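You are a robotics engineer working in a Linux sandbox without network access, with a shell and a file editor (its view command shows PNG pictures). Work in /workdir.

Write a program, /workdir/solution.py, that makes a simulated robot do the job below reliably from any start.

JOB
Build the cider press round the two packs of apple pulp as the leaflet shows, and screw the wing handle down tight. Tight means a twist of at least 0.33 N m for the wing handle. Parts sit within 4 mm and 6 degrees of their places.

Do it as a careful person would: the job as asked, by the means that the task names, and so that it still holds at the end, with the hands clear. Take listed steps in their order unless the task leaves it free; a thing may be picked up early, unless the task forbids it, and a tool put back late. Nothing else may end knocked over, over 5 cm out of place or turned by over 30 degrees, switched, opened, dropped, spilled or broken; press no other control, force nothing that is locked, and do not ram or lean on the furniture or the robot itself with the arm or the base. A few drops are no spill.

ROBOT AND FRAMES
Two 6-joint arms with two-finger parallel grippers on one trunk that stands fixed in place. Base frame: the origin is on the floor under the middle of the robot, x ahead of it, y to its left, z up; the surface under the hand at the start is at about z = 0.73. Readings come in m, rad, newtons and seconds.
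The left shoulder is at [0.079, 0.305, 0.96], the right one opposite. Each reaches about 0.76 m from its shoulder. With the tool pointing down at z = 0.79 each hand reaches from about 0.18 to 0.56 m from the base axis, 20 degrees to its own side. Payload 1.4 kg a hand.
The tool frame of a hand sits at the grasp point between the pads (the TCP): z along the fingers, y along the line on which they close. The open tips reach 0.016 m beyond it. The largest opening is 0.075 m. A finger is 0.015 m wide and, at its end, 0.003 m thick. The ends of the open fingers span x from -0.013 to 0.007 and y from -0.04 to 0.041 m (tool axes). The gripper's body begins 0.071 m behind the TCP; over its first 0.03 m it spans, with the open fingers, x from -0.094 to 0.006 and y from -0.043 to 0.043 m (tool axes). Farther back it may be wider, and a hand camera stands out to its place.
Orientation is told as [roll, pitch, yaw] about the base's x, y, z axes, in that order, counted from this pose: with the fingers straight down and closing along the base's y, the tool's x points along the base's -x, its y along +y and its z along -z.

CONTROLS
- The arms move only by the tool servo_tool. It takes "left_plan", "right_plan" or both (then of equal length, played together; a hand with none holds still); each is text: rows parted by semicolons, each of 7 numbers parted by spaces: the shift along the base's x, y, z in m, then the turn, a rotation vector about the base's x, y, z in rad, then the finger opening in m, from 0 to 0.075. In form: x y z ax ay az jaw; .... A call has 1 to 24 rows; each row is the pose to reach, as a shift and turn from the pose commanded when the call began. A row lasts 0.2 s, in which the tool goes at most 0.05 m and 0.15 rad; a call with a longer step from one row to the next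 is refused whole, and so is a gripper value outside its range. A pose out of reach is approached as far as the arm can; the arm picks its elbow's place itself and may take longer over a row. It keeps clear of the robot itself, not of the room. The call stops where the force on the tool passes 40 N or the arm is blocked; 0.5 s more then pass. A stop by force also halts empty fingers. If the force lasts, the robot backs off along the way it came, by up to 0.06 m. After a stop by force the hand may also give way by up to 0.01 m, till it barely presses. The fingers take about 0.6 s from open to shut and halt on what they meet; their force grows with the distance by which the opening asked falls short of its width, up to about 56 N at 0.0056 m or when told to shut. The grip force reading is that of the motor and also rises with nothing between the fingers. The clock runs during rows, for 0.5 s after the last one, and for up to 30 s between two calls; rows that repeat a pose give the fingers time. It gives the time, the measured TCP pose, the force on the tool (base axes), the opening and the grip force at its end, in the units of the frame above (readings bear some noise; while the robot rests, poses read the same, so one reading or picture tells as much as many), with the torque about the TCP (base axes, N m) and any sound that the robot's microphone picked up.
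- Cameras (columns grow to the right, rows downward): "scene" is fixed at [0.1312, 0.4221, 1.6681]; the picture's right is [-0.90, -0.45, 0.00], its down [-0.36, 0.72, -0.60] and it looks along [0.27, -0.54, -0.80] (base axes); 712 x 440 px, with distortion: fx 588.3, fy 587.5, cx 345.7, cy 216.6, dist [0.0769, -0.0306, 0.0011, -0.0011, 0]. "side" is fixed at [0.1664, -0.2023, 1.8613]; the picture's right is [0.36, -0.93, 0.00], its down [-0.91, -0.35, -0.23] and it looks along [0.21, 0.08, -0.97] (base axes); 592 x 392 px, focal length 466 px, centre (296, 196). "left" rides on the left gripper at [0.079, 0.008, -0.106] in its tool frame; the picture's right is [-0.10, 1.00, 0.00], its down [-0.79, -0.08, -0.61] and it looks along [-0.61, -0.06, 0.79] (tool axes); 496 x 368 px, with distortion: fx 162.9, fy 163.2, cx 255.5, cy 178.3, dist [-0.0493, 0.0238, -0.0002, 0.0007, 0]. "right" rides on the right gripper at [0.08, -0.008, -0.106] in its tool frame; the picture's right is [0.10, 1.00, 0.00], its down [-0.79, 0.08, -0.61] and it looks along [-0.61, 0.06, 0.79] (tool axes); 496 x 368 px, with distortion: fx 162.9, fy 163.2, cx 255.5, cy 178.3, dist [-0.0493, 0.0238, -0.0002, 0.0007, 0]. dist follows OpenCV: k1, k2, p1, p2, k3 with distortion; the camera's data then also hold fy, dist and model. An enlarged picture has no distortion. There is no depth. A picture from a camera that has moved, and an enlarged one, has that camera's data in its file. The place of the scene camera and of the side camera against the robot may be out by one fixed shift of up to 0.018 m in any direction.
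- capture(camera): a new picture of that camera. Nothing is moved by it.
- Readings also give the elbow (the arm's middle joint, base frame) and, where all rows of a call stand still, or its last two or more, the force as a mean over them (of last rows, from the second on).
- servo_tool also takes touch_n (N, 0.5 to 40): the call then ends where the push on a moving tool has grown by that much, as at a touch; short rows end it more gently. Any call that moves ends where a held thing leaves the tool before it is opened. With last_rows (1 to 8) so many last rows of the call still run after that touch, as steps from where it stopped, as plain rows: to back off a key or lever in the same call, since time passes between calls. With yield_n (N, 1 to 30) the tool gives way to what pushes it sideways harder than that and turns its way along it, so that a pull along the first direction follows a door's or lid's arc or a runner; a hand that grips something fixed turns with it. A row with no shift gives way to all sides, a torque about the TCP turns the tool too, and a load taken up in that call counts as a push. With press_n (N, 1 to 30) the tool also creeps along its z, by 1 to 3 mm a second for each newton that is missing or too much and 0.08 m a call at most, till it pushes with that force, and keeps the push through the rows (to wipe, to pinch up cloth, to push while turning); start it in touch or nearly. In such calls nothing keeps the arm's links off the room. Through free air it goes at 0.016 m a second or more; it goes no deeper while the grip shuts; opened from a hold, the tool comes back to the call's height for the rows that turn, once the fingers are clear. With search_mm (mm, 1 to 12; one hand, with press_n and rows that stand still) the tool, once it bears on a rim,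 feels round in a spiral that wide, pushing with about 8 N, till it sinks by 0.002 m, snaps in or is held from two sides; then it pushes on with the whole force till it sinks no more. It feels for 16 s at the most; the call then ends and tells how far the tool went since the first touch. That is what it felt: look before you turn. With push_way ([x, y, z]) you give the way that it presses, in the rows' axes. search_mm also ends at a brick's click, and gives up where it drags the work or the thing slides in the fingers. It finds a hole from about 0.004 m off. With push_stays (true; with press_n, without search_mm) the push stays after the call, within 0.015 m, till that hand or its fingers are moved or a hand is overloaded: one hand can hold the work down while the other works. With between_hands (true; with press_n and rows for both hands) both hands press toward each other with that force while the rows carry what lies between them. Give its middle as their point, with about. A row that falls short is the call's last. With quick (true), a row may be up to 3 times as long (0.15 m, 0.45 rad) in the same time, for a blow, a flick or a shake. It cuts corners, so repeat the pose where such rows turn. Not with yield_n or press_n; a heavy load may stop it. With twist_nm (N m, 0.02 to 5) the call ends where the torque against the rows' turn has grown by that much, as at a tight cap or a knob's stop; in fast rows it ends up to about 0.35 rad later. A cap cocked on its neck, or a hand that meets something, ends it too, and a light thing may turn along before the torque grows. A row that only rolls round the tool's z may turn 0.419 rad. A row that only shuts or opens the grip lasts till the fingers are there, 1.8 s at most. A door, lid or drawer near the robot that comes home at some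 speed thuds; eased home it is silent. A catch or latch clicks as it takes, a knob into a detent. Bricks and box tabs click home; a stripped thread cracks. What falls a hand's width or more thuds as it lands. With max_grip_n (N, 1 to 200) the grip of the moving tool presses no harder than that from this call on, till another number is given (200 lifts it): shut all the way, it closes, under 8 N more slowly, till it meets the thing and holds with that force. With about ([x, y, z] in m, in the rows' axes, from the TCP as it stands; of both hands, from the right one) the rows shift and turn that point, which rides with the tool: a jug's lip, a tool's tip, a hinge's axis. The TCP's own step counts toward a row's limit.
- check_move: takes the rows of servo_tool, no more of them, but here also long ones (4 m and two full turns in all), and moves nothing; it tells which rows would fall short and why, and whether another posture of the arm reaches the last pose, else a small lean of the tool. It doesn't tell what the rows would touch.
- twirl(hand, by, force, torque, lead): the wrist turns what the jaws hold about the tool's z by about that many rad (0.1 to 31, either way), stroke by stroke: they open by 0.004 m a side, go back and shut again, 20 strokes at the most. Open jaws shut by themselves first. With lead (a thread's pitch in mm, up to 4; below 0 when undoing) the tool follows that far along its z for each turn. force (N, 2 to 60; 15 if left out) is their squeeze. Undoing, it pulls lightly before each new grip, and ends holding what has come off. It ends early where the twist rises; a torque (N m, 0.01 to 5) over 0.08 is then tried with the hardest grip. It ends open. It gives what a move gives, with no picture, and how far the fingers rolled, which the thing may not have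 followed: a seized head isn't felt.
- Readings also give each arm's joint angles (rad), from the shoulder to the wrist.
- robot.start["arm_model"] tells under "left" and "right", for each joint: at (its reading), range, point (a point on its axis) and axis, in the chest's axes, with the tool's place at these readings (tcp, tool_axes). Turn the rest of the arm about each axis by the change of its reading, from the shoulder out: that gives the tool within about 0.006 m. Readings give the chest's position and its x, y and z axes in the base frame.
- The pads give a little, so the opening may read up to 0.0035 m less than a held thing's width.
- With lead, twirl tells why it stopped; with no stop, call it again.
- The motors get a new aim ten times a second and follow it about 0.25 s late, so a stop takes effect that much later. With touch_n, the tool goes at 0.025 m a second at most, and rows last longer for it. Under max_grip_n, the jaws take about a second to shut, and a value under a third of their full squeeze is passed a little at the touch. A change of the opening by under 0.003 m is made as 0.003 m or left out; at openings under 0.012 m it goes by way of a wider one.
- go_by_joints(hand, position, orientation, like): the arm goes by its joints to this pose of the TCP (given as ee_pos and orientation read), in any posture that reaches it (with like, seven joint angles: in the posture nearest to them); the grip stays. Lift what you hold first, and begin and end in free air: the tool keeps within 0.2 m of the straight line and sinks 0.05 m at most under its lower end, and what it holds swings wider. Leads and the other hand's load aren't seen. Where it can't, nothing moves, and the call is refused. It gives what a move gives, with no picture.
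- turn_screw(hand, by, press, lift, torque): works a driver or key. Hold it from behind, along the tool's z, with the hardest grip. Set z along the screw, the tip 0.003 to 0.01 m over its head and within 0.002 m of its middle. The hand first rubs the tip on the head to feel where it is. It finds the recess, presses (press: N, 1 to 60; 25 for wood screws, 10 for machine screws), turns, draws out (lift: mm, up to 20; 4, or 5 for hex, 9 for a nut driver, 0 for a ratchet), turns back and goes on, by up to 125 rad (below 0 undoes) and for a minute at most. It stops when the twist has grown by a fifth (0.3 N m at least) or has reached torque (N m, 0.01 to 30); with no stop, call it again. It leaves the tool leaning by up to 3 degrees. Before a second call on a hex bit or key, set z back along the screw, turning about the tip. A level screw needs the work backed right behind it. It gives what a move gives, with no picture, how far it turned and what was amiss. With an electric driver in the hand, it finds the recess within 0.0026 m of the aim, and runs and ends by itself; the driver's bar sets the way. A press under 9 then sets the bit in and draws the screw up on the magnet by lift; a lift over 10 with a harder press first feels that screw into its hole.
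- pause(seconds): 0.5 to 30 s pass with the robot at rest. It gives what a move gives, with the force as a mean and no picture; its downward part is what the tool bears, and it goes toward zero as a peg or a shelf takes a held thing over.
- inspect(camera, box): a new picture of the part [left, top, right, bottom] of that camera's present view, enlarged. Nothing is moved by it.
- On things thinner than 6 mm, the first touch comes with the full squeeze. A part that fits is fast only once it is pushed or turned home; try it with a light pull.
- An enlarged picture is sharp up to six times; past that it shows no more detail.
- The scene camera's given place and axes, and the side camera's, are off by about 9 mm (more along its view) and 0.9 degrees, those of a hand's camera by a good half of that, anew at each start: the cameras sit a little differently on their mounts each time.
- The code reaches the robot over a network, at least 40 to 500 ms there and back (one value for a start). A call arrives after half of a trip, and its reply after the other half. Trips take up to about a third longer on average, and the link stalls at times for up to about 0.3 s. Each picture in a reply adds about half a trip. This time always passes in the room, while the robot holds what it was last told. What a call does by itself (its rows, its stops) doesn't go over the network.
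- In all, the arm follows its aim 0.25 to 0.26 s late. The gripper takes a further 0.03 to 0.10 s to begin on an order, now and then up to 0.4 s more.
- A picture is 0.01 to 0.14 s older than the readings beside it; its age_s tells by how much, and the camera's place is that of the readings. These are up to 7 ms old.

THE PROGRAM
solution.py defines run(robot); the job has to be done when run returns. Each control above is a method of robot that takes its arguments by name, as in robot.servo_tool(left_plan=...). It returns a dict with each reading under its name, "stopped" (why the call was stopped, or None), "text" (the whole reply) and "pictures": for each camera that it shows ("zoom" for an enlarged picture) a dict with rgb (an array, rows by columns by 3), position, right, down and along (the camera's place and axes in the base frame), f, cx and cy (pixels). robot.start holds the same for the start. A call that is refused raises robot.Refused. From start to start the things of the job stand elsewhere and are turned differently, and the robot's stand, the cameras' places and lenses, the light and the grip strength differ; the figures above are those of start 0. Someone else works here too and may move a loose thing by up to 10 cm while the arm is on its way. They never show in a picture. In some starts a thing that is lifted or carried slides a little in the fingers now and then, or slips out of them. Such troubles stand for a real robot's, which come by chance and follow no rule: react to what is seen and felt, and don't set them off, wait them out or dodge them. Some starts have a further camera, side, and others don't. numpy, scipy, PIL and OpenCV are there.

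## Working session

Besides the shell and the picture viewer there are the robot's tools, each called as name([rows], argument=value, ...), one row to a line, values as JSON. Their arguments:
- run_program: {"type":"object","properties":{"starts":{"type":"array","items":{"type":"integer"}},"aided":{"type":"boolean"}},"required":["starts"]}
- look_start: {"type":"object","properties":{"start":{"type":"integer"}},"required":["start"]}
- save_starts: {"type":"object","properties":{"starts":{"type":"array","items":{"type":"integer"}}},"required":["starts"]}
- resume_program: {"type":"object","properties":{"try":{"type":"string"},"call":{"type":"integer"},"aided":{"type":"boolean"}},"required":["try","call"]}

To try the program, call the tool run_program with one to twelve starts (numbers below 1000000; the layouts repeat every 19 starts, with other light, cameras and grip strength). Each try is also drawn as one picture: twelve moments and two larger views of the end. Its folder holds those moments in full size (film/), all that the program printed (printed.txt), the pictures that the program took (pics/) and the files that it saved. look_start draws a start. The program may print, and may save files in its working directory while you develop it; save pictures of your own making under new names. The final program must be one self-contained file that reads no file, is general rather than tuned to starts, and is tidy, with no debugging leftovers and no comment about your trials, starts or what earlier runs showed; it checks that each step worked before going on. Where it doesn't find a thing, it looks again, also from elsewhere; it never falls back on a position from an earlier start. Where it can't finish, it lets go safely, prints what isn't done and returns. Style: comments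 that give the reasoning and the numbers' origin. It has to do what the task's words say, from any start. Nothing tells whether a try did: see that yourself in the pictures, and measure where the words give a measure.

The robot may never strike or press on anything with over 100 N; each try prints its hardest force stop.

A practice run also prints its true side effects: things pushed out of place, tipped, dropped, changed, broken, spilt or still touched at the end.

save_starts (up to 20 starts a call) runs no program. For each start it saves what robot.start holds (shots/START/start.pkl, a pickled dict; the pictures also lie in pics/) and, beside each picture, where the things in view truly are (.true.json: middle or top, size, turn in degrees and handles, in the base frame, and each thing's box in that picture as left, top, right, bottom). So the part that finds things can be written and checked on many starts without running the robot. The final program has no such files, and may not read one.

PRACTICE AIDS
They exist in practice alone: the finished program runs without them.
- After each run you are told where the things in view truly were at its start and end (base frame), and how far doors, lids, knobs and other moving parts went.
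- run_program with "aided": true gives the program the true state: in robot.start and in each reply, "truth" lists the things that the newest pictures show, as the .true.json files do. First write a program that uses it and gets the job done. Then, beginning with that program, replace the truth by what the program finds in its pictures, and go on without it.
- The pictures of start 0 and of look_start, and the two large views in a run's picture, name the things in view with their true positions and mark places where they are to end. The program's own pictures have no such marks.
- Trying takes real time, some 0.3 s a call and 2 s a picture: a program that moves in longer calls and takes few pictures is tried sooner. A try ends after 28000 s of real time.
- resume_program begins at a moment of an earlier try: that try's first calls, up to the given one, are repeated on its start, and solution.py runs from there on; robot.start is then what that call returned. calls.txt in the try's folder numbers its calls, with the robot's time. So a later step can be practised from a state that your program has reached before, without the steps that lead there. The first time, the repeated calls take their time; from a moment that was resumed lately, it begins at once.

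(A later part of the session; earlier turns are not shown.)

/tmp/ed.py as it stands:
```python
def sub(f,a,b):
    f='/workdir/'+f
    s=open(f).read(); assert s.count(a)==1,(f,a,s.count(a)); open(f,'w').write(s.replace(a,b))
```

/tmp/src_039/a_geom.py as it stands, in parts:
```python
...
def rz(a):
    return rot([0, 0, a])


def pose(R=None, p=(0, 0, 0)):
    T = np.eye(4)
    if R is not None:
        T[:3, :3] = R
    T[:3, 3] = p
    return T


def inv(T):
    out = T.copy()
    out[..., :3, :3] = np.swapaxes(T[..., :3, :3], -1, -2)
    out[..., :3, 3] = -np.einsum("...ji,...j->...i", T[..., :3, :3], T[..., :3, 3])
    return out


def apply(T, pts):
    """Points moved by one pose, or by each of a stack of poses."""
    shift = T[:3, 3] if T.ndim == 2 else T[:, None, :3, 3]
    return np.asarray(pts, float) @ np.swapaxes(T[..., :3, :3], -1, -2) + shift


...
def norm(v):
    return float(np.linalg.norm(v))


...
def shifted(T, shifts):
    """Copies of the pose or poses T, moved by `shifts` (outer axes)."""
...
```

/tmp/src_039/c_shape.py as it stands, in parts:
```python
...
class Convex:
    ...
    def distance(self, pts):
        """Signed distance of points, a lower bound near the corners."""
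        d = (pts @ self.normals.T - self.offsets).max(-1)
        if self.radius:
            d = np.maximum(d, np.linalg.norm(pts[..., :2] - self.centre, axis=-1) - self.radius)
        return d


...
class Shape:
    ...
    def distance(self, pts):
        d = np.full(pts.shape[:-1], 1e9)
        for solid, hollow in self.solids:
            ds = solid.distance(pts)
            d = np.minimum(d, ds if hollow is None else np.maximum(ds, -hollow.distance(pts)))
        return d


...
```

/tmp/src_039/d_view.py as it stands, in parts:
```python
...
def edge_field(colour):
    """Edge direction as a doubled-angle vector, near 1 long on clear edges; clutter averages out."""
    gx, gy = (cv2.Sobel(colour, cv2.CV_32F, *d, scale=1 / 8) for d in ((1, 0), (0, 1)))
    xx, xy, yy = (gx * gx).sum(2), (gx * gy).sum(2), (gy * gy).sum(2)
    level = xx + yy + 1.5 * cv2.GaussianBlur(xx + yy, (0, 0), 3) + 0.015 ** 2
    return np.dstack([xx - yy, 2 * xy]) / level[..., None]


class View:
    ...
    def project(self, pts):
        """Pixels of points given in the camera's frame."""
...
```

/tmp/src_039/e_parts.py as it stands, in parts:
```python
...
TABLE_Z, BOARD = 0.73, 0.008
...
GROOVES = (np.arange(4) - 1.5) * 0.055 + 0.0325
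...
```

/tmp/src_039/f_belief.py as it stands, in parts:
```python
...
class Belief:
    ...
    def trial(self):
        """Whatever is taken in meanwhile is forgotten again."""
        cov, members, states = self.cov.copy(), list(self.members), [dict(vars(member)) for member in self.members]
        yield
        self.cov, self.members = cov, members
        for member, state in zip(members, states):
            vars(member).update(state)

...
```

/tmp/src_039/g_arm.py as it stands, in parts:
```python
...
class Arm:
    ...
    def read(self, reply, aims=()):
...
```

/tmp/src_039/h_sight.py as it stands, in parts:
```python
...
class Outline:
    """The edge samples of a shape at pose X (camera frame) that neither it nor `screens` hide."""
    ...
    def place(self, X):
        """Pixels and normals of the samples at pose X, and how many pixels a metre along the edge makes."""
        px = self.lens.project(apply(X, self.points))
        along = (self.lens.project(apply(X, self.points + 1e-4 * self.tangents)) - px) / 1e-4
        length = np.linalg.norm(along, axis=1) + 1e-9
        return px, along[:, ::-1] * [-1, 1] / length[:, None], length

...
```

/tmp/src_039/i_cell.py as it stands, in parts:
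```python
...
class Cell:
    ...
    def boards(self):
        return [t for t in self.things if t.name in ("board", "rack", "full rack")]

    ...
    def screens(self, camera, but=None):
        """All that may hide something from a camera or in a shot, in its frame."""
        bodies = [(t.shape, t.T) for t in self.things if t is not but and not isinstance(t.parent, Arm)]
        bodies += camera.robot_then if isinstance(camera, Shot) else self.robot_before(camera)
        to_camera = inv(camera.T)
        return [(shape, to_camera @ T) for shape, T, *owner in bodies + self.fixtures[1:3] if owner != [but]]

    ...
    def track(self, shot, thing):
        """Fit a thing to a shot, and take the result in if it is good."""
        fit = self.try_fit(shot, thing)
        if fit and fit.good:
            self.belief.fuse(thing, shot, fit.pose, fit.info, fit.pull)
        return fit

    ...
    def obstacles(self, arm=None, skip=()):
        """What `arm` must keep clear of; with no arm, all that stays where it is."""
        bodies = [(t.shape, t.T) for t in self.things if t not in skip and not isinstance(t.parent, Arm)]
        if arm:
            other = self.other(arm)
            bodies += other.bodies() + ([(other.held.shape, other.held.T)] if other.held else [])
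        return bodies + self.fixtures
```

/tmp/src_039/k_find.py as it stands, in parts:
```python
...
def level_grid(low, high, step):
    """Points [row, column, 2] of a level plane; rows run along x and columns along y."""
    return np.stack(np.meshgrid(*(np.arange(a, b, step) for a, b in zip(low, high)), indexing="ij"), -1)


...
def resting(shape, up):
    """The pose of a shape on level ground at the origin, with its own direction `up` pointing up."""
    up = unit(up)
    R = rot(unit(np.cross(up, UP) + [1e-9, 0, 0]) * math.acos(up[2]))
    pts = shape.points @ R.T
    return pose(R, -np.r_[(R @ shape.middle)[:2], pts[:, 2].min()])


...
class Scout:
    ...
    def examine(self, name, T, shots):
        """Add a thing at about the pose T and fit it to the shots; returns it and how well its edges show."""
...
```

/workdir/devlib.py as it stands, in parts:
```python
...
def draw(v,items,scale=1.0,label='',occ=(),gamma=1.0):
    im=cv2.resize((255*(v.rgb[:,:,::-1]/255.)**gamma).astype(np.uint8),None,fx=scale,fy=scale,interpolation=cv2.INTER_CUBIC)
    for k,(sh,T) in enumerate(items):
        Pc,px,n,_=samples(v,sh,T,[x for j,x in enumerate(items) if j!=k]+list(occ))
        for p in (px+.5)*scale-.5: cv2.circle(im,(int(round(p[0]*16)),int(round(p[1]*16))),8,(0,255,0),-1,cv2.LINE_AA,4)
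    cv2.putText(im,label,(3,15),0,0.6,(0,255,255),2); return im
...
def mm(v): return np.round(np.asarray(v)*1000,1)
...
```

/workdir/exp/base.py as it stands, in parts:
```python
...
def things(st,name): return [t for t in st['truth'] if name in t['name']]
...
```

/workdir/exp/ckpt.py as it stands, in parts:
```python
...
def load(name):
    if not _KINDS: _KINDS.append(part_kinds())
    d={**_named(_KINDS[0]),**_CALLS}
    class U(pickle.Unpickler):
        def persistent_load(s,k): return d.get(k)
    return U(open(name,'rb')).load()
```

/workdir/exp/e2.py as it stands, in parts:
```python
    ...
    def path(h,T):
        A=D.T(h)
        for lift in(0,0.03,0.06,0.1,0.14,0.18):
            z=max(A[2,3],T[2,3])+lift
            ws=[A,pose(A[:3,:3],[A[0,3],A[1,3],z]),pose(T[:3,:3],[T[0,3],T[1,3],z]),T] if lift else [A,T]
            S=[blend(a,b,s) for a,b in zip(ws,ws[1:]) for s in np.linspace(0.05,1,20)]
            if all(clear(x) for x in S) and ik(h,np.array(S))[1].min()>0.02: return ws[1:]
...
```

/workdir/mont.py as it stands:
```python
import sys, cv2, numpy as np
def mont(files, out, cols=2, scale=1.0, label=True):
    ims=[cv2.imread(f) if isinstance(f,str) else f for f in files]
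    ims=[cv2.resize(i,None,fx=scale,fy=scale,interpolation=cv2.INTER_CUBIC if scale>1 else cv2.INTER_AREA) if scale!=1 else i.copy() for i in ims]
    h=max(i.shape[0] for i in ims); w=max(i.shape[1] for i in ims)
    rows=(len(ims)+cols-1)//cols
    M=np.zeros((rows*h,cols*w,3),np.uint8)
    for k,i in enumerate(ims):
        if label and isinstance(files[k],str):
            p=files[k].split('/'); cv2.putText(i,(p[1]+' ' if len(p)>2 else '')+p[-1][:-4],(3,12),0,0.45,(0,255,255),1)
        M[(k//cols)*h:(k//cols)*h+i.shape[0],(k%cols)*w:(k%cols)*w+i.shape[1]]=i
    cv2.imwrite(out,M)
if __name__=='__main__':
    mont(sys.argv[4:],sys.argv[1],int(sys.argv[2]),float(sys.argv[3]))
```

```bash
cd /workdir && cat > /tmp/hunt.py <<'E'
from scipy.spatial import cKDTree
class Hunt:
    STEP = 0.0025

    def __init__(self, cell, shots, low, high):
        self.cell, self.shots, self.low = cell, shots, np.array(low)
        grid = np.stack(np.meshgrid(*(np.arange(a, b, self.STEP, np.float32) for a, b in zip(low, high)), indexing="ij"), -1)
        self.size, pts = np.array(grid.shape[:3]), grid.reshape(-1, 3)
        self.inside = np.full(len(pts), 0.01, np.float32)
        for shape, T in cell.obstacles():
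            local = apply(inv(T), pts)
            k = np.nonzero(((local > shape.low - 0.01) & (local < shape.high + 0.01)).all(1))[0]
            self.inside[k] = np.minimum(self.inside[k], shape.distance(local[k]))
        total, count, self.strange = np.zeros((len(pts), 3, 3), np.float32), np.full(len(pts), 1.0, np.float32), {}
        for shot in shots:
            field, depth = self.strange[shot] = self.unexplained(shot)
            local = apply(inv(shot.T), pts).astype(np.float32)
            px = shot.view.project(local)
            k = np.nonzero(shot.view.inside(px) & (local[:, 2] > 0.03))[0]
            column, row = np.round(px[k]).astype(int).T
            seen = local[k, 2] < depth[row, column] + 0.003
            k, f = k[seen], cv2.GaussianBlur(field, (0, 0), 1.5)[row[seen], column[seen]] * 1.46
            right, down, along = shot.T[:3, :3].T.astype(np.float32)
            a, b = (axis - local[k, n, None] / local[k, 2:] * along for n, axis in enumerate((right, down)))
            f /= ((a * a + b * b).sum(1) / 2)[:, None]
            total[k] += a[:, :, None] * (-f[:, :1] * a - f[:, 1:] * b)[:, None] + b[:, :, None] * (f[:, :1] * b - f[:, 1:] * a)[:, None]
            count[k] += 1
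        self.pts, self.edges, self.count = pts, total / np.maximum(count, 0.6*len(shots)+1)[:, None, None], count

    def unexplained(self, shot):
        cell, view = self.cell, shot.view
        pixels = level_grid((0, 0), (view.height, view.width), 1)[..., ::-1].reshape(-1, 2)
        coarse = level_grid((1, 1), (view.height, view.width), 3)[..., ::-1]
        rays = view.rays(coarse)
        lengths = np.linalg.norm(rays, axis=1)
        depth = np.min([shape.depth(inv(T)[:3, 3], rays / lengths[:, None] @ T[:3, :3]) for shape, T in cell.screens(shot)], 0) / lengths
        depth = cv2.resize(np.float32(depth.reshape(coarse.shape[:2])), (view.width, view.height), interpolation=cv2.INTER_NEAREST)
        known = []
        for thing in cell.things:
            X = inv(shot.T) @ thing.T
            known.append(np.hstack(Outline(view, thing.shape, X, cell.screens(shot, thing), 2000).place(X)[:2]))
        px, normals = np.hsplit(np.vstack(known), 2)
        away, k = cKDTree(px).query(pixels, distance_upper_bound=6)
        field, near = edge_field(view.colour).reshape(-1, 2), np.isfinite(away)
        (nx, ny), k = normals[k[near]].T, k[near]
        alike = (field[near] * np.c_[nx * nx - ny * ny, 2 * nx * ny]).sum(1) / (np.linalg.norm(field[near], axis=1) + 1e-6)
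        field[near] *= (1 - np.exp(-(((pixels[near] - px[k]) * normals[k]).sum(1) / 3) ** 4) * np.clip(alike, 0, 1) ** 2)[:, None]
        return field.reshape(view.height, view.width, 2), depth

    def search(self, shape, count, N=200000):
        rng = np.random.default_rng(4)
        edges = shape.edges[shape.edges[:, 14] == 0]
        edges = edges[np.linspace(0, len(edges) - 1, 64).astype(int)].astype(np.float32)
        edges[:, :3] -= shape.middle
        free = np.nonzero((self.inside > 0.003) & (np.square(self.edges).sum((1, 2)) > 0.03))[0]
        values, vectors = np.linalg.eigh(self.edges[free])
        top = np.argsort(-values[:, 2])[:1500]
        self.top=free[top],values[top,2]
        k, j = rng.choice(top, N), rng.integers(len(edges), size=N)
        way = vectors[k, :, 2] * rng.choice([-1, 1], (N, 1))
        def frames(x):
            y = np.cross(x, rng.normal(size=x.shape)); y /= np.linalg.norm(y, axis=1, keepdims=True)
            return np.stack([x, y, np.cross(x, y)], -1)
        R = frames(way) @ frames(edges[j, 3:6]).transpose(0, 2, 1)
        p = self.pts[free[k]] - (R @ edges[j, :3, None])[..., 0]
        def score(R, p, volume, slack):
            out = []
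            for s in range(0, len(R), 10000):
                Rt = np.float32(R[s:s + 10000].transpose(0, 2, 1))
                at = np.clip(np.round((edges[:, :3] @ Rt + (p[s:s + 10000, None] - self.low)) / self.STEP).astype(int), 0, self.size - 1)
                at = (at[..., 0] * self.size[1] + at[..., 1]) * self.size[2] + at[..., 2]
                t = edges[:, 3:6] @ Rt
                up = np.maximum(Rt[:, :, 2] @ edges[:, 6:9].T, Rt[:, :, 2] @ edges[:, 9:12].T)
                w = np.clip(0.6 + up, 0, 1)
                inside = self.inside[at]
                out.append((w * np.einsum("hsi,hsij,hsj->hs", t, volume[at], t)).sum(1) / w.sum(1)
                           - 20 * np.maximum(-inside.min(1) - slack, 0) - 10 * np.maximum(inside.min(1) - slack, 0))
            return np.concatenate(out)
        from scipy.ndimage import gaussian_filter
        soft = gaussian_filter(self.edges.reshape(*self.size, 9), (1.2, 1.2, 1.2, 0)).reshape(-1, 3, 3) * 1.5
        for keep, copies, scatter, volume in ((3000, 15, 0.004, soft), (1500, 15, 0.003, soft), (800, 20, 0.002, soft), (400, 25, 0.0015, self.edges), (200, 25, 0.001, self.edges),(100, 25, 0.001, self.edges), (count, 0, 0, self.edges)):
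            s = score(R, p, volume, 0.003 + scatter)
            best = np.argsort(-s)
            # keep distinct
            key = np.round(np.c_[p[best], shape.radius * np.abs(R[best]).reshape(-1, 9)/2] / (0.004 + 2*scatter))
            best = best[np.sort(np.unique(key, axis=0, return_index=True)[1])][:keep if copies else 200]
            R, p, s = R[best], p[best], s[best]
            if copies:
                n = len(R) * copies
                spin = rng.normal(size=(n, 3)) * scatter / np.sqrt((edges[:, :3] ** 2).sum(1).mean() - (edges[:, :3] ** 2).mean(0))
                R = np.vstack([R, np.repeat(R, copies, 0) @ Rotation.from_rotvec(spin).as_matrix()])
                p = np.vstack([p, np.repeat(p, copies, 0) + (R[-n:] @ (rng.normal(size=(n, 3, 1)) * scatter * np.sqrt((shape.high - shape.low) / shape.radius)[:, None]))[..., 0]])
        found = []
        for Rk, pk, sk in zip(R, p, s):
            T = pose(Rk, pk - Rk @ shape.middle)
            if len(found) < count and all(shape.distance(apply(inv(other) @ T, shape.points)).max() > 0.005 for _, other in found):
                found.append((sk, T))
        return found
E
cat > /tmp/h1.py <<'E'
import sys,time; sys.path.insert(0,'/workdir')
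from devlib import *
exec(open('/tmp/hunt.py').read())
for name in sys.argv[1:]:
    w,shots,wanted,spot,steps=load('drops/039_start%s.pkl'%name); c=w.cell; del c.fixtures[3:]
    t=time.time()
    for s in shots:
        for m in [c.pan]+c.boards(): c.track(s,m)
    sh=c.kinds[wanted[0]].shape; m=apply(spot,sh.middle)
    H=Hunt(c,shots,[m[0]-.19,m[1]-.19,TABLE_Z-0.01],[m[0]+.19,m[1]+.19,TABLE_Z+0.17]); t1=time.time()
    F=H.search(sh,6); print(name,'%.0f+%.0fs'%(t1-t,time.time()-t1),'top',H.top[1][[0,-1]])
    for s_,T in F: print('  %.3f'%s_,mm(apply(T,sh.middle)),np.round(T[2,:3],2))
    ims=[]
    for s in shots[:4]:
        im=draw(s.view,[(sh,inv(s.T)@F[0][1])],496/s.view.width)
        for p in s.view.project(apply(inv(s.T),H.pts[H.top[0]]))*496/s.view.width: cv2.circle(im,(int(p[0]),int(p[1])),0,(255,0,255),-1)
        ims.append(im)
    mont(ims,'/tmp/h_%s.png'%name,4,0.8)
E
python3 /tmp/h1.py 1_168_2 2_181_2 2_351_2 & python3 /tmp/h1.py 3_512_2 5_281_1 3_1223_2; wait; python3 mont.py /tmp/m.png 1 1 /tmp/h_{1_168_2,2_181_2,2_351_2,3_512_2,5_281_1,3_1223_2}.png
```

```text
3_512_2 20+6s top [0.529  0.3262]
  0.148 [320.8 281.4 759.4] [ 0.   -1.    0.01]
  0.145 [398.9 313.2 748.1] [0.98 0.04 0.18]
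  0.145 [350.6 313.2 757.7] [-0.38  0.92  0.1 ]
  0.145 [351.1 339.4 758.1] [ 0.4  -0.9   0.14]
  0.145 [320.2 279.7 756.2] [-0.   -1.   -0.02]
  0.144 [351.1 329.  760.1] [-0.38  0.92  0.09]
5_281_1 7+6s top [0.4615 0.3261]
  0.271 [373.5 365.1 744.5] [ 1.    0.04 -0.  ]
  0.255 [372.3 363.8 745.5] [1.   0.01 0.07]
  0.254 [372.8 364.3 748.1] [ 0.94 -0.33 -0.02]
  0.250 [373.  364.  746.1] [ 0.98 -0.17  0.05]
  0.238 [372.7 364.1 749.4] [ 0.99 -0.13 -0.08]
  0.237 [372.7 365.4 741.5] [1.   0.07 0.04]
3_1223_2 14+6s top [0.4982 0.377 ]
  0.206 [588.6 -56.3 773.9] [-0.33 -0.1   0.94]
  0.201 [588.3 -56.4 775. ] [-0.33 -0.12  0.93]
  0.194 [587.9 -56.3 774.2] [0.36 0.02 0.93]
  0.191 [587.9 -57.  774.7] [-0.15 -0.33  0.93]
  0.190 [587.9 -56.2 776.2] [0.35 0.03 0.94]
  0.190 [588.3 -56.9 775.9] [0.37 0.07 0.92]
1_168_2 21+6s top [0.5353 0.3739]
  0.161 [361.5 291.5 759.6] [ 0.06 -1.   -0.  ]
  0.161 [361.7 311.6 761.4] [-0.12 -0.99 -0.09]
  0.161 [358.6 308.  768.8] [ 0.19 -0.97  0.16]
  0.161 [351.7 368.5 760.1] [-0.16 -0.99 -0.02]
  0.160 [362.9 319.7 759.1] [ 0.15 -0.99  0.03]
  0.159 [361.2 306.7 759. ] [-0.08 -1.   -0.04]
2_181_2 14+6s top [0.4994 0.293 ]
  0.207 [427.9 -70.7 779.1] [ 0.94 -0.35 -0.05]
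  0.204 [427.1 -72.1 782.9] [ 0.98  0.21 -0.01]
  0.204 [426.8 -70.5 781.3] [ 0.97 -0.23 -0.06]
  0.201 [426.8 -70.7 782.2] [0.91 0.41 0.04]
  0.199 [426.  -70.8 784. ] [0.94 0.33 0.07]
  0.197 [426.4 -72.1 785.3] [0.97 0.25 0.03]
2_351_2 11+4s top [0.4824 0.3404]
  0.230 [522.  128.1 788.6] [ 0.73 -0.02  0.68]
  0.209 [519.3 126.8 789.2] [0.7  0.02 0.71]
  0.205 [521.3 128.  790.7] [ 0.78 -0.04  0.63]
  0.204 [522.6 128.1 785.6] [ 0.71 -0.05  0.7 ]
  0.194 [517.4 126.8 793.4] [ 0.74 -0.14  0.66]
  0.191 [518.9 127.5 790.2] [ 0.78 -0.2   0.59]
```

View /tmp/m.png

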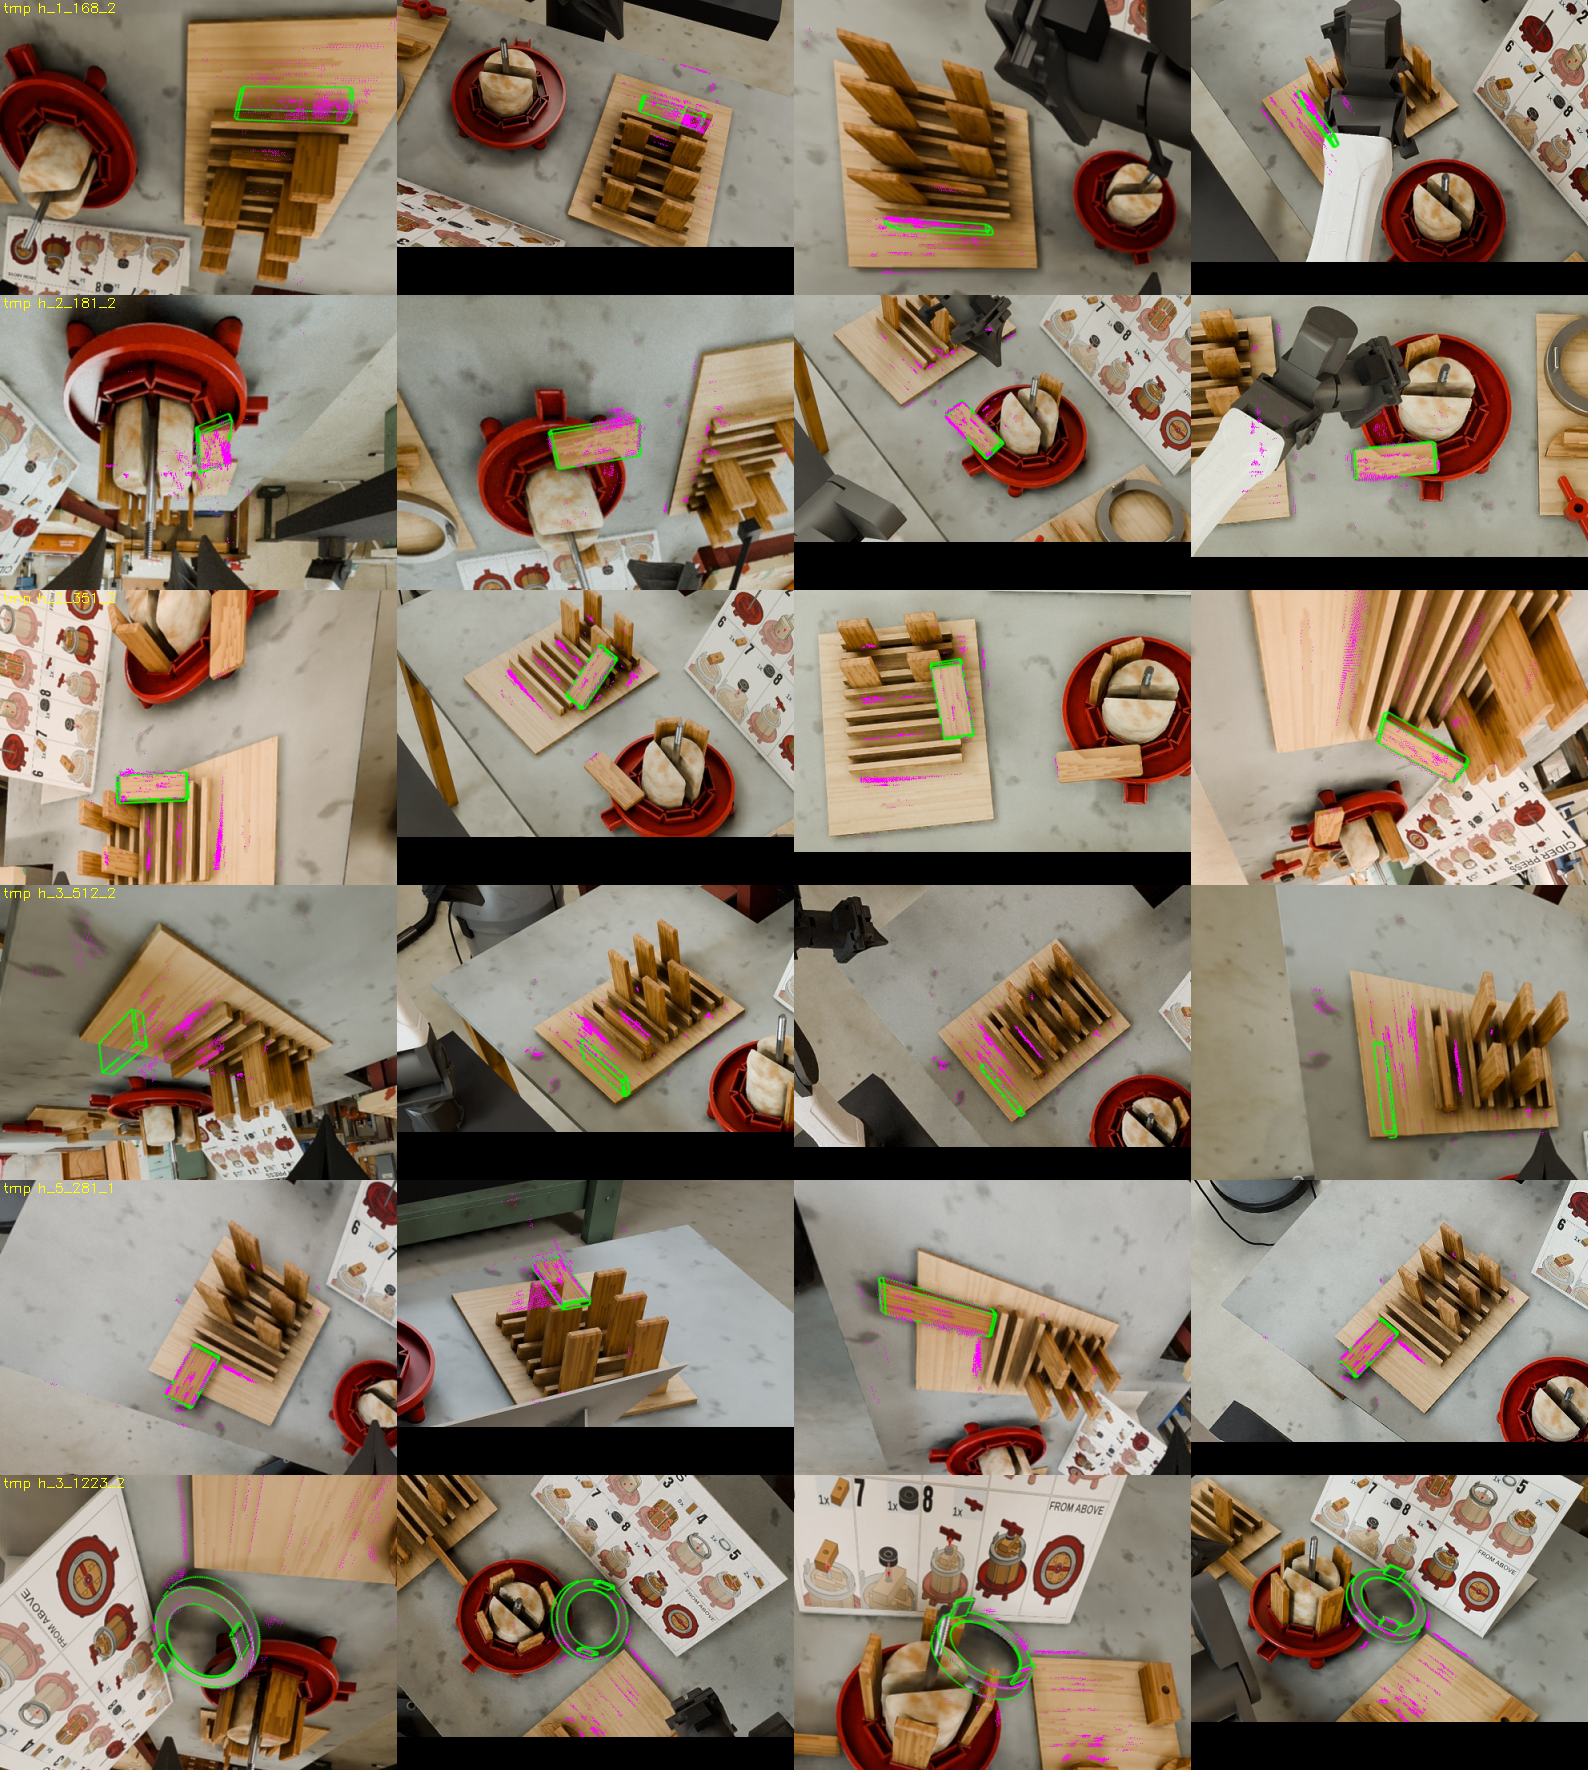

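```bash
cd /workdir && python3 - <<'E'
exec(open('/tmp/ed.py').read())
s=open('/tmp/hunt.py').read()
s=s.replace("class Hunt:",'''def crests(colour):
    gx, gy = (cv2.Sobel(colour, cv2.CV_32F, *d, scale=1 / 8) for d in ((1, 0), (0, 1)))
    xx, xy, yy = (cv2.GaussianBlur((a * b).sum(2), (0, 0), 0.5) for a, b in ((gx, gx), (gx, gy), (gy, gy)))
    power, angle = np.hypot(xx - yy, 2 * xy), np.arctan2(2 * xy, xx - yy)
    px = np.float32(level_grid((0, 0), power.shape, 1)[..., ::-1])
    step = np.dstack([np.cos(angle / 2), np.sin(angle / 2)])
    beside = [cv2.remap(power, px + s * step, None, cv2.INTER_LINEAR, borderMode=cv2.BORDER_REPLICATE) for s in (-1, 1, -3, 3)]
    crest = (power > beside[0]) & (power >= beside[1])
    sharp = np.maximum(power - np.minimum(*beside[2:]), 0)
    strength = crest * sharp / (power + LEVEL ** 2 + 0.5 * cv2.GaussianBlur(power, (0, 0), 3))
    return np.dstack([np.cos(angle), np.sin(angle)]) * strength[..., None]
LEVEL=0.018
class Hunt:''')
s=s.replace("cv2.GaussianBlur(field, (0, 0), 1.5)[row[seen], column[seen]] * 1.46","field[row[seen], column[seen]]")
s=s.replace("edge_field(view.colour).reshape","crests(view.colour).reshape")
s=s.replace("return field.reshape(view.height, view.width, 2), depth","field = field.reshape(view.height, view.width, 2)\n        return 5.5 * (cv2.GaussianBlur(field, (0, 0), 1.5) - cv2.GaussianBlur(field, (0, 0), 5)), depth")
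open('/tmp/hunt.py','w').write(s)
E
python3 /tmp/h1.py 1_168_2 2_181_2 3_656_2 & python3 /tmp/h1.py 3_512_2 3_865_2 2_487_2; wait; python3 mont.py /tmp/m.png 1 1 /tmp/h_{1_168_2,2_181_2,3_656_2,3_512_2,3_865_2,2_487_2}.png
```

```text
1_168_2 14+7s top [0.526  0.3057]
  0.141 [476.7 409.5 825.6] [0.59 0.8  0.01]
  0.131 [347.5 251.  747.3] [ 0.81 -0.58 -0.03]
  0.130 [476.6 404.4 826. ] [ 0.61  0.79 -0.01]
  0.123 [475.4 411.4 781.9] [ 0.97 -0.24 -0.02]
  0.116 [346.6 247.  744.9] [ 0.82 -0.57 -0.01]
  0.111 [475.5 406.6 782.1] [ 0.97 -0.26  0.01]
2_181_2 9+6s top [0.7371 0.3346]
  0.200 [427.2 -71.6 781.5] [ 0.93 -0.36 -0.12]
  0.190 [426.8 -72.5 782. ] [-0.95  0.32 -0.04]
  0.187 [427.9 -71.6 778.8] [-0.96  0.28  0.  ]
  0.186 [426.9 -70.8 782.8] [ 0.97 -0.23 -0.  ]
  0.186 [426.3 -71.8 783.7] [ 0.92 -0.4   0.03]
  0.184 [425.4 -71.7 785. ] [ 0.92 -0.38  0.09]
3_656_2 12+6s top [0.7708 0.3774]
  0.157 [503.5 497.3 755.3] [ 0.07 -1.    0.03]
  0.123 [504.8 496.7 752.7] [-0.01 -1.   -0.05]
  0.118 [503.6 505.4 754.2] [-0.02 -1.   -0.02]
  0.118 [495.2 496.5 756.8] [ 0.84 -0.53 -0.12]
  0.116 [502.2 493.7 759.6] [ 0.01 -1.   -0.03]
  0.114 [497.  496.6 757.1] [ 0.8  -0.6   0.01]
3_512_2 12+6s top [0.5854 0.3003]
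  0.094 [399.3 309.4 751.4] [ 0.82 -0.57 -0.04]
  0.094 [394.7 314.6 759.9] [0.9  0.32 0.3 ]
  0.092 [418.  237.  738.6] [ 0.99  0.16 -0.  ]
  0.092 [190.1 350.1 773.9] [-0.71 -0.24  0.66]
  0.092 [396.3 319.5 757. ] [0.9  0.36 0.24]
  0.090 [191.6 352.1 771.7] [-0.7  -0.35  0.63]
3_865_2 12+7s top [0.6314 0.3388]
  0.164 [449.9 207.5 758. ] [0.01 0.99 0.14]
  0.158 [461.6 208.2 755. ] [ 0.51 -0.85  0.12]
  0.148 [441.2 197.1 793.3] [ 0.46 -0.88  0.12]
  0.146 [452.6 205.7 757.9] [-0.12  0.98  0.17]
  0.141 [461.3 218.2 757.7] [-0.44  0.89  0.12]
  0.140 [461.7 234.6 758.9] [ 0.44 -0.89  0.12]
2_487_2 12+6s top [0.7414 0.3622]
  0.196 [518.8 126.4 786.8] [ 0.74 -0.01  0.67]
  0.178 [522.8 126.5 791.3] [0.71 0.02 0.7 ]
  0.164 [596.2 137.7 767.2] [-1.   -0.01 -0.01]
  0.157 [518.7 126.4 788.6] [ 0.71 -0.1   0.69]
  0.154 [427.1 -69.5 773.1] [0.95 0.28 0.17]
  0.153 [427.4 -67.3 769.9] [-0.93 -0.36  0.06]
```

View /tmp/m.png

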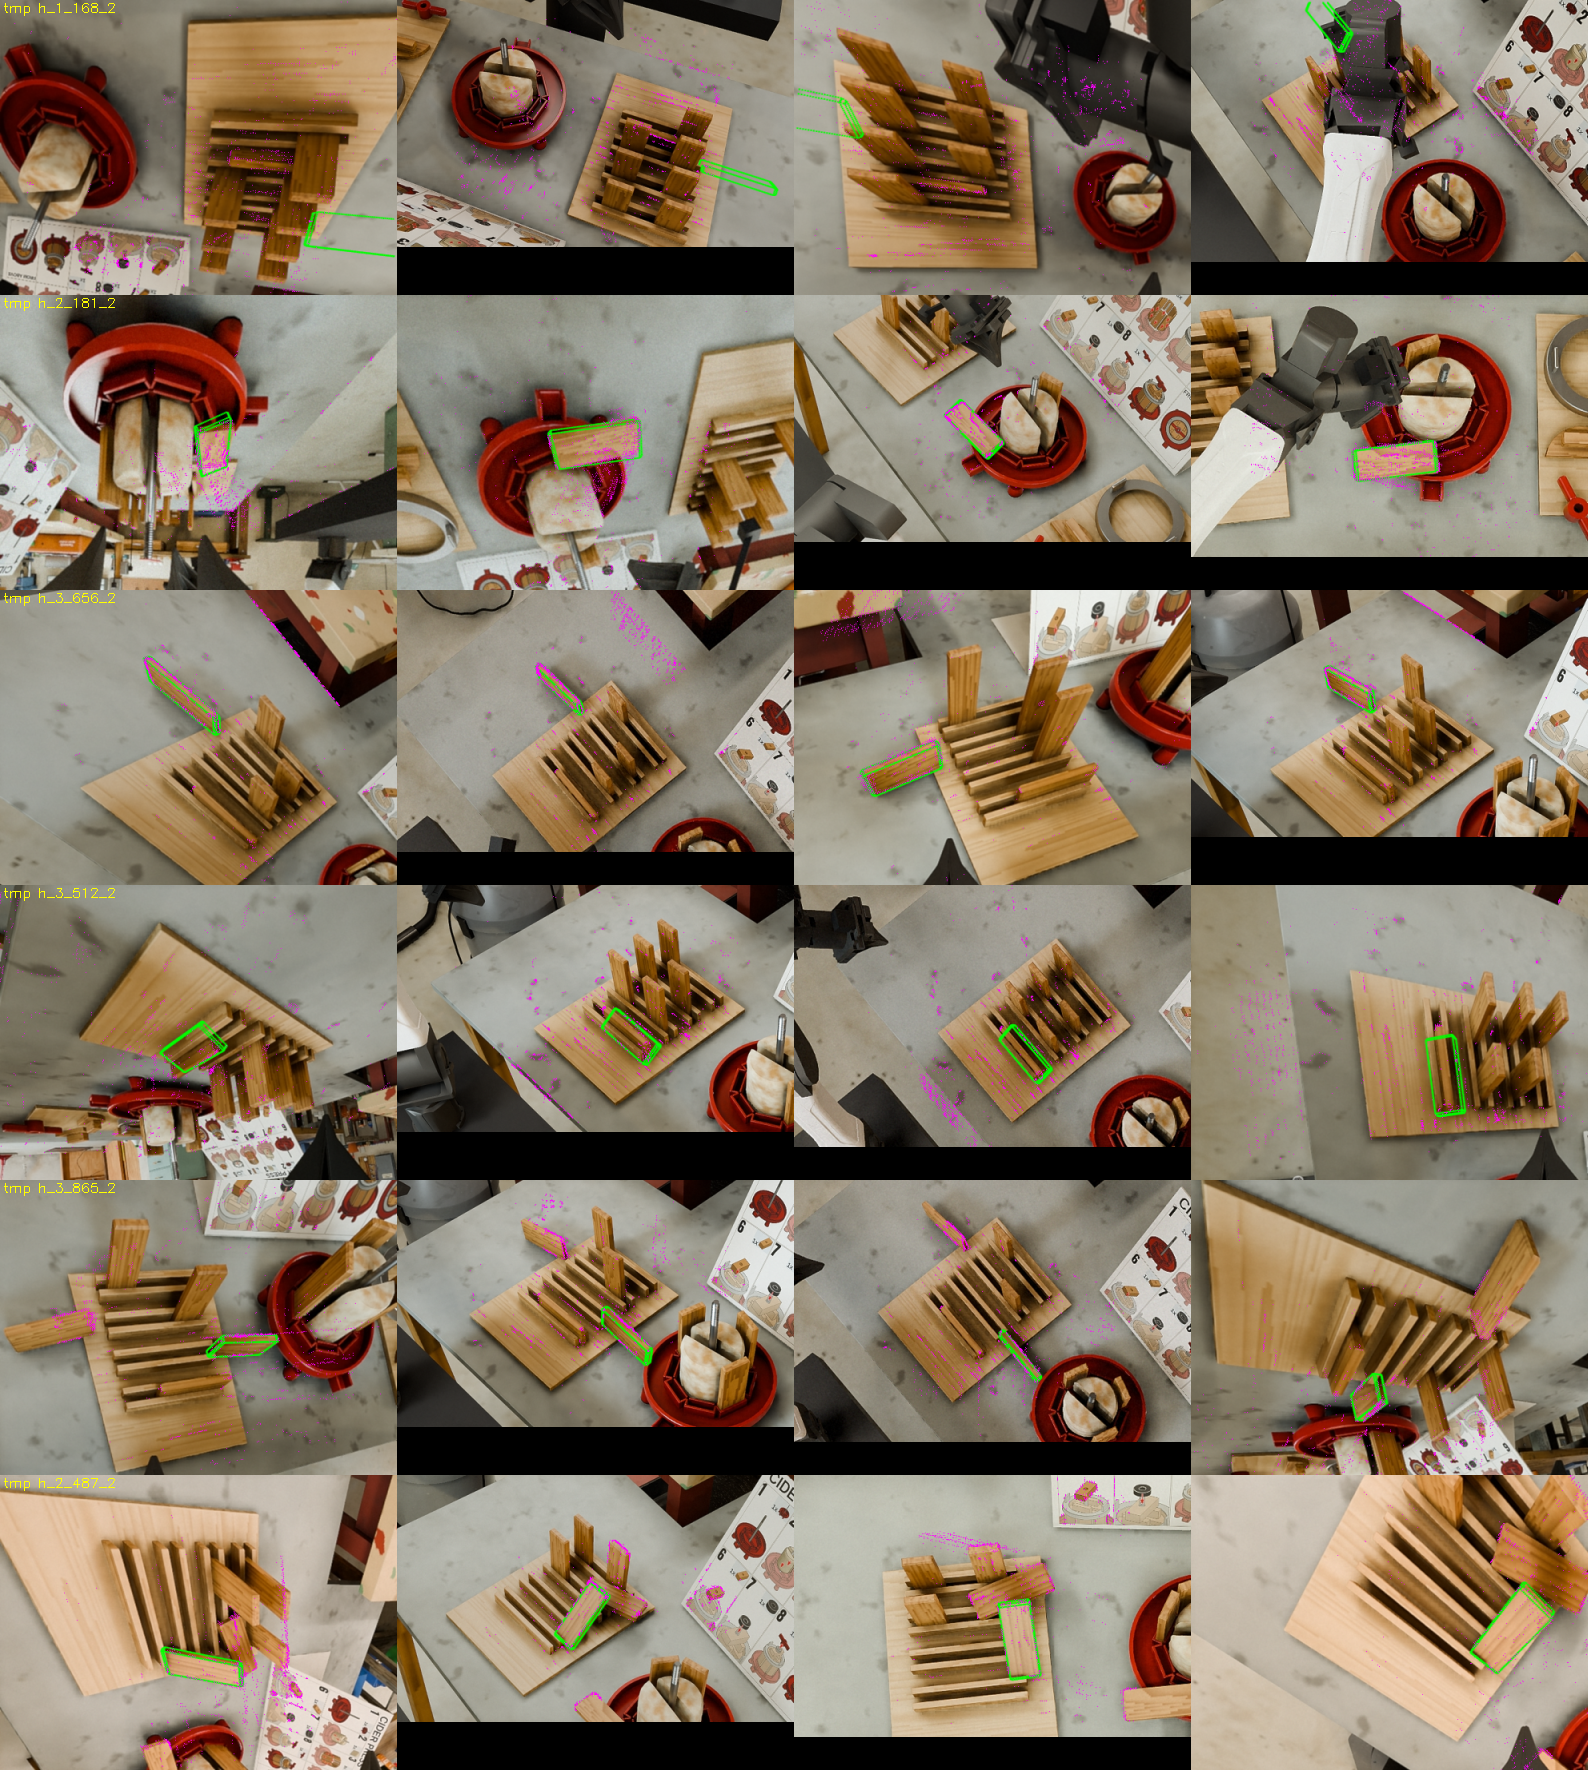

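```bash
cd /workdir && cat > /tmp/hunt2.py <<'E'
exec(open('/tmp/hunt.py').read().split('class Hunt')[0])
class Hunt:
    def __init__(self, cell, shots, low, high):
        self.cell, self.shots = cell, shots
        self.images = [self.unexplained(shot) for shot in shots]
    def unexplained(self, shot):
        cell, view = self.cell, shot.view
        pixels = level_grid((0, 0), (view.height, view.width), 1)[..., ::-1].reshape(-1, 2)
        coarse = level_grid((1, 1), (view.height, view.width), 3)[..., ::-1]
        rays = view.rays(coarse)
        lengths = np.linalg.norm(rays, axis=1)
        depth = np.min([shape.depth(inv(T)[:3, 3], rays / lengths[:, None] @ T[:3, :3]) for shape, T in cell.screens(shot)], 0) / lengths
        depth = cv2.resize(np.float32(depth.reshape(coarse.shape[:2])), (view.width, view.height), interpolation=cv2.INTER_NEAREST)
        known = []
        for thing in cell.things:
            X = inv(shot.T) @ thing.T
            known.append(np.hstack(Outline(view, thing.shape, X, cell.screens(shot, thing), 2000).place(X)[:2]))
        px, normals = np.hsplit(np.vstack(known), 2)
        away, k = cKDTree(px).query(pixels, distance_upper_bound=6)
        field, near = crests(view.colour).reshape(-1, 2), np.isfinite(away)
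        (nx, ny), k = normals[k[near]].T, k[near]
        alike = (field[near] * np.c_[nx * nx - ny * ny, 2 * nx * ny]).sum(1) / (np.linalg.norm(field[near], axis=1) + 1e-6)
        field[near] *= (1 - np.exp(-(((pixels[near] - px[k]) * normals[k]).sum(1) / 3) ** 4) * np.clip(alike, 0, 1) ** 2)[:, None]
        field = field.reshape(view.height, view.width, 2)
        self.known=px
        return np.dstack([5.5 * (cv2.GaussianBlur(field, (0, 0), 1.5) - cv2.GaussianBlur(field, (0, 0), 5)), depth])
    def score(self, shape, poses, n=128):
        e = shape.edges[shape.edges[:, 14] == 0]
        e = e[np.linspace(0, len(e) - 1, n).astype(int)]
        total=count=0; per=[]
        for shot, image in zip(self.shots, self.images):
            X = inv(shot.T) @ poses
            eye = inv(X)[:, :3, 3]
            front = np.maximum(*(eye @ e[:, k:k + 3].T - (e[:, :3] * e[:, k:k + 3]).sum(1) for k in (6, 9))) > 0
            p, t = apply(X, e[:, :3]), e[:, 3:6] @ X[:, :3, :3].transpose(0, 2, 1)
            px = shot.view.project(p)
            f = cv2.remap(image, np.float32(px), None, cv2.INTER_NEAREST)
            tx, ty = t[..., 0] * p[..., 2] - p[..., 0] * t[..., 2], t[..., 1] * p[..., 2] - p[..., 1] * t[..., 2]
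            seen = front & (p[..., 2] < f[..., 2] + 0.002)
            v=(seen * (f[..., 0] * (ty * ty - tx * tx) - 2 * f[..., 1] * tx * ty) / (tx * tx + ty * ty + 0.05 * p[..., 2] ** 2)).sum(1)
            total += v; count += seen.sum(1); per.append(v/(seen.sum(1)+1))
        self.per=np.array(per).T
        return total / (count + 0.1 * n * len(self.shots)), count / n / len(self.shots)
E
cat > /tmp/h2.py <<'E'
import sys,time; sys.path.insert(0,'/workdir')
from devlib import *
exec(open('/tmp/hunt2.py').read())
for name in sys.argv[1:]:
    w,shots,wanted,spot,steps=load('drops/039_start%s.pkl'%name); c=w.cell; del c.fixtures[3:]
    for s in shots:
        for m in [c.pan]+c.boards(): c.track(s,m)
    sh=c.kinds['stave'].shape; rack=[t for t in c.boards() if t.name=='rack'][0]
    H=Hunt(c,shots,0,0)
    rest=pose(rz(0))@resting(sh,(0,1,0))
    P=np.array([rack.T@shifted(rest,[x+dx,y,BOARD+dz]) for x in GROOVES for y in np.arange(-.08,.08,.002) for dx in (-.001,0,.001) for dz in (-.001,0,.001)])
    t=time.time(); s,v=H.score(sh,P); print(name,len(P),'%.2fs'%(time.time()-t))
    k=s.argmax(); print(' best groove %.3f vis %.2f'%(s[k],v[k]),mm(apply(P[k],sh.middle)),np.round(H.per[k],2), 'profile',np.round(s.reshape(4,-1,9).max(2)[k//720,::4],2))
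    rng=np.random.default_rng(0); best=[]
    for up in ((0,1,0),(1,0,0)):
      for _ in range(10):
        Q=np.array([rack.T@shifted(pose(rz(rng.normal()*.05))@resting(sh,up),[rng.uniform(-.14,-.08),rng.uniform(-.1,.1),BOARD]) for _ in range(1000)])
        s2,v2=H.score(sh,Q); best.append((s2.max(),Q[s2.argmax()]))
    b=max(best,key=lambda x:x[0]); print(' best phantom %.3f'%b[0])
    for T in (P[k],b[1]):
        with c.belief.trial():
            th,q=w.scout.examine('stave',T,shots); print('  examine q %.3f'%q,'after %.3f'%H.score(sh,th.T[None])[0][0]); c.things.remove(th)
    ims=[draw(s.view,[(sh,inv(s.T)@P[k])],496/s.view.width) for s in shots[:4]]
    ims+=[cv2.resize(cv2.cvtColor(np.uint8(np.clip(255*np.linalg.norm(im[...,:2],axis=2),0,255)),8),None,fx=496/im.shape[1],fy=496/im.shape[1]) for im in H.images[:4]]
    mont(ims,'/tmp/h_%s.png'%name,4,0.8)
E
python3 /tmp/h2.py 1_168_2  & python3 /tmp/h2.py 3_512_2 ; wait; python3 mont.py /tmp/m.png 1 1 /tmp/h_{1_168_2,3_512_2}.png
```

```text
1_168_2 2880 0.24s
 best groove 0.034 vis 0.16 [563.1 278.3 758.5] [ 0.02 -0.05  0.02  0.05  0.1   0.09  0.09  0.11] profile [ 0.01  0.01  0.02  0.01 -0.    0.01  0.01  0.02  0.02  0.02  0.02  0.03  0.02  0.01  0.01  0.01  0.02  0.02  0.02  0.01]
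 best phantom 0.080
  examine q 0.341 after 0.005
  examine q 0.304 after 0.093
3_512_2 2880 0.66s
 best groove 0.169 vis 0.51 [395.2 313.2 759.5] [0.34 0.09 0.11 0.25 0.09 0.18 0.32 0.24] profile [0.05 0.05 0.06 0.07 0.07 0.08 0.09 0.12 0.08 0.07 0.07 0.06 0.05 0.04 0.03 0.03 0.02 0.02 0.01 0.01]
 best phantom 0.135
  examine q 0.662 after 0.181
  examine q 0.283 after 0.104
```

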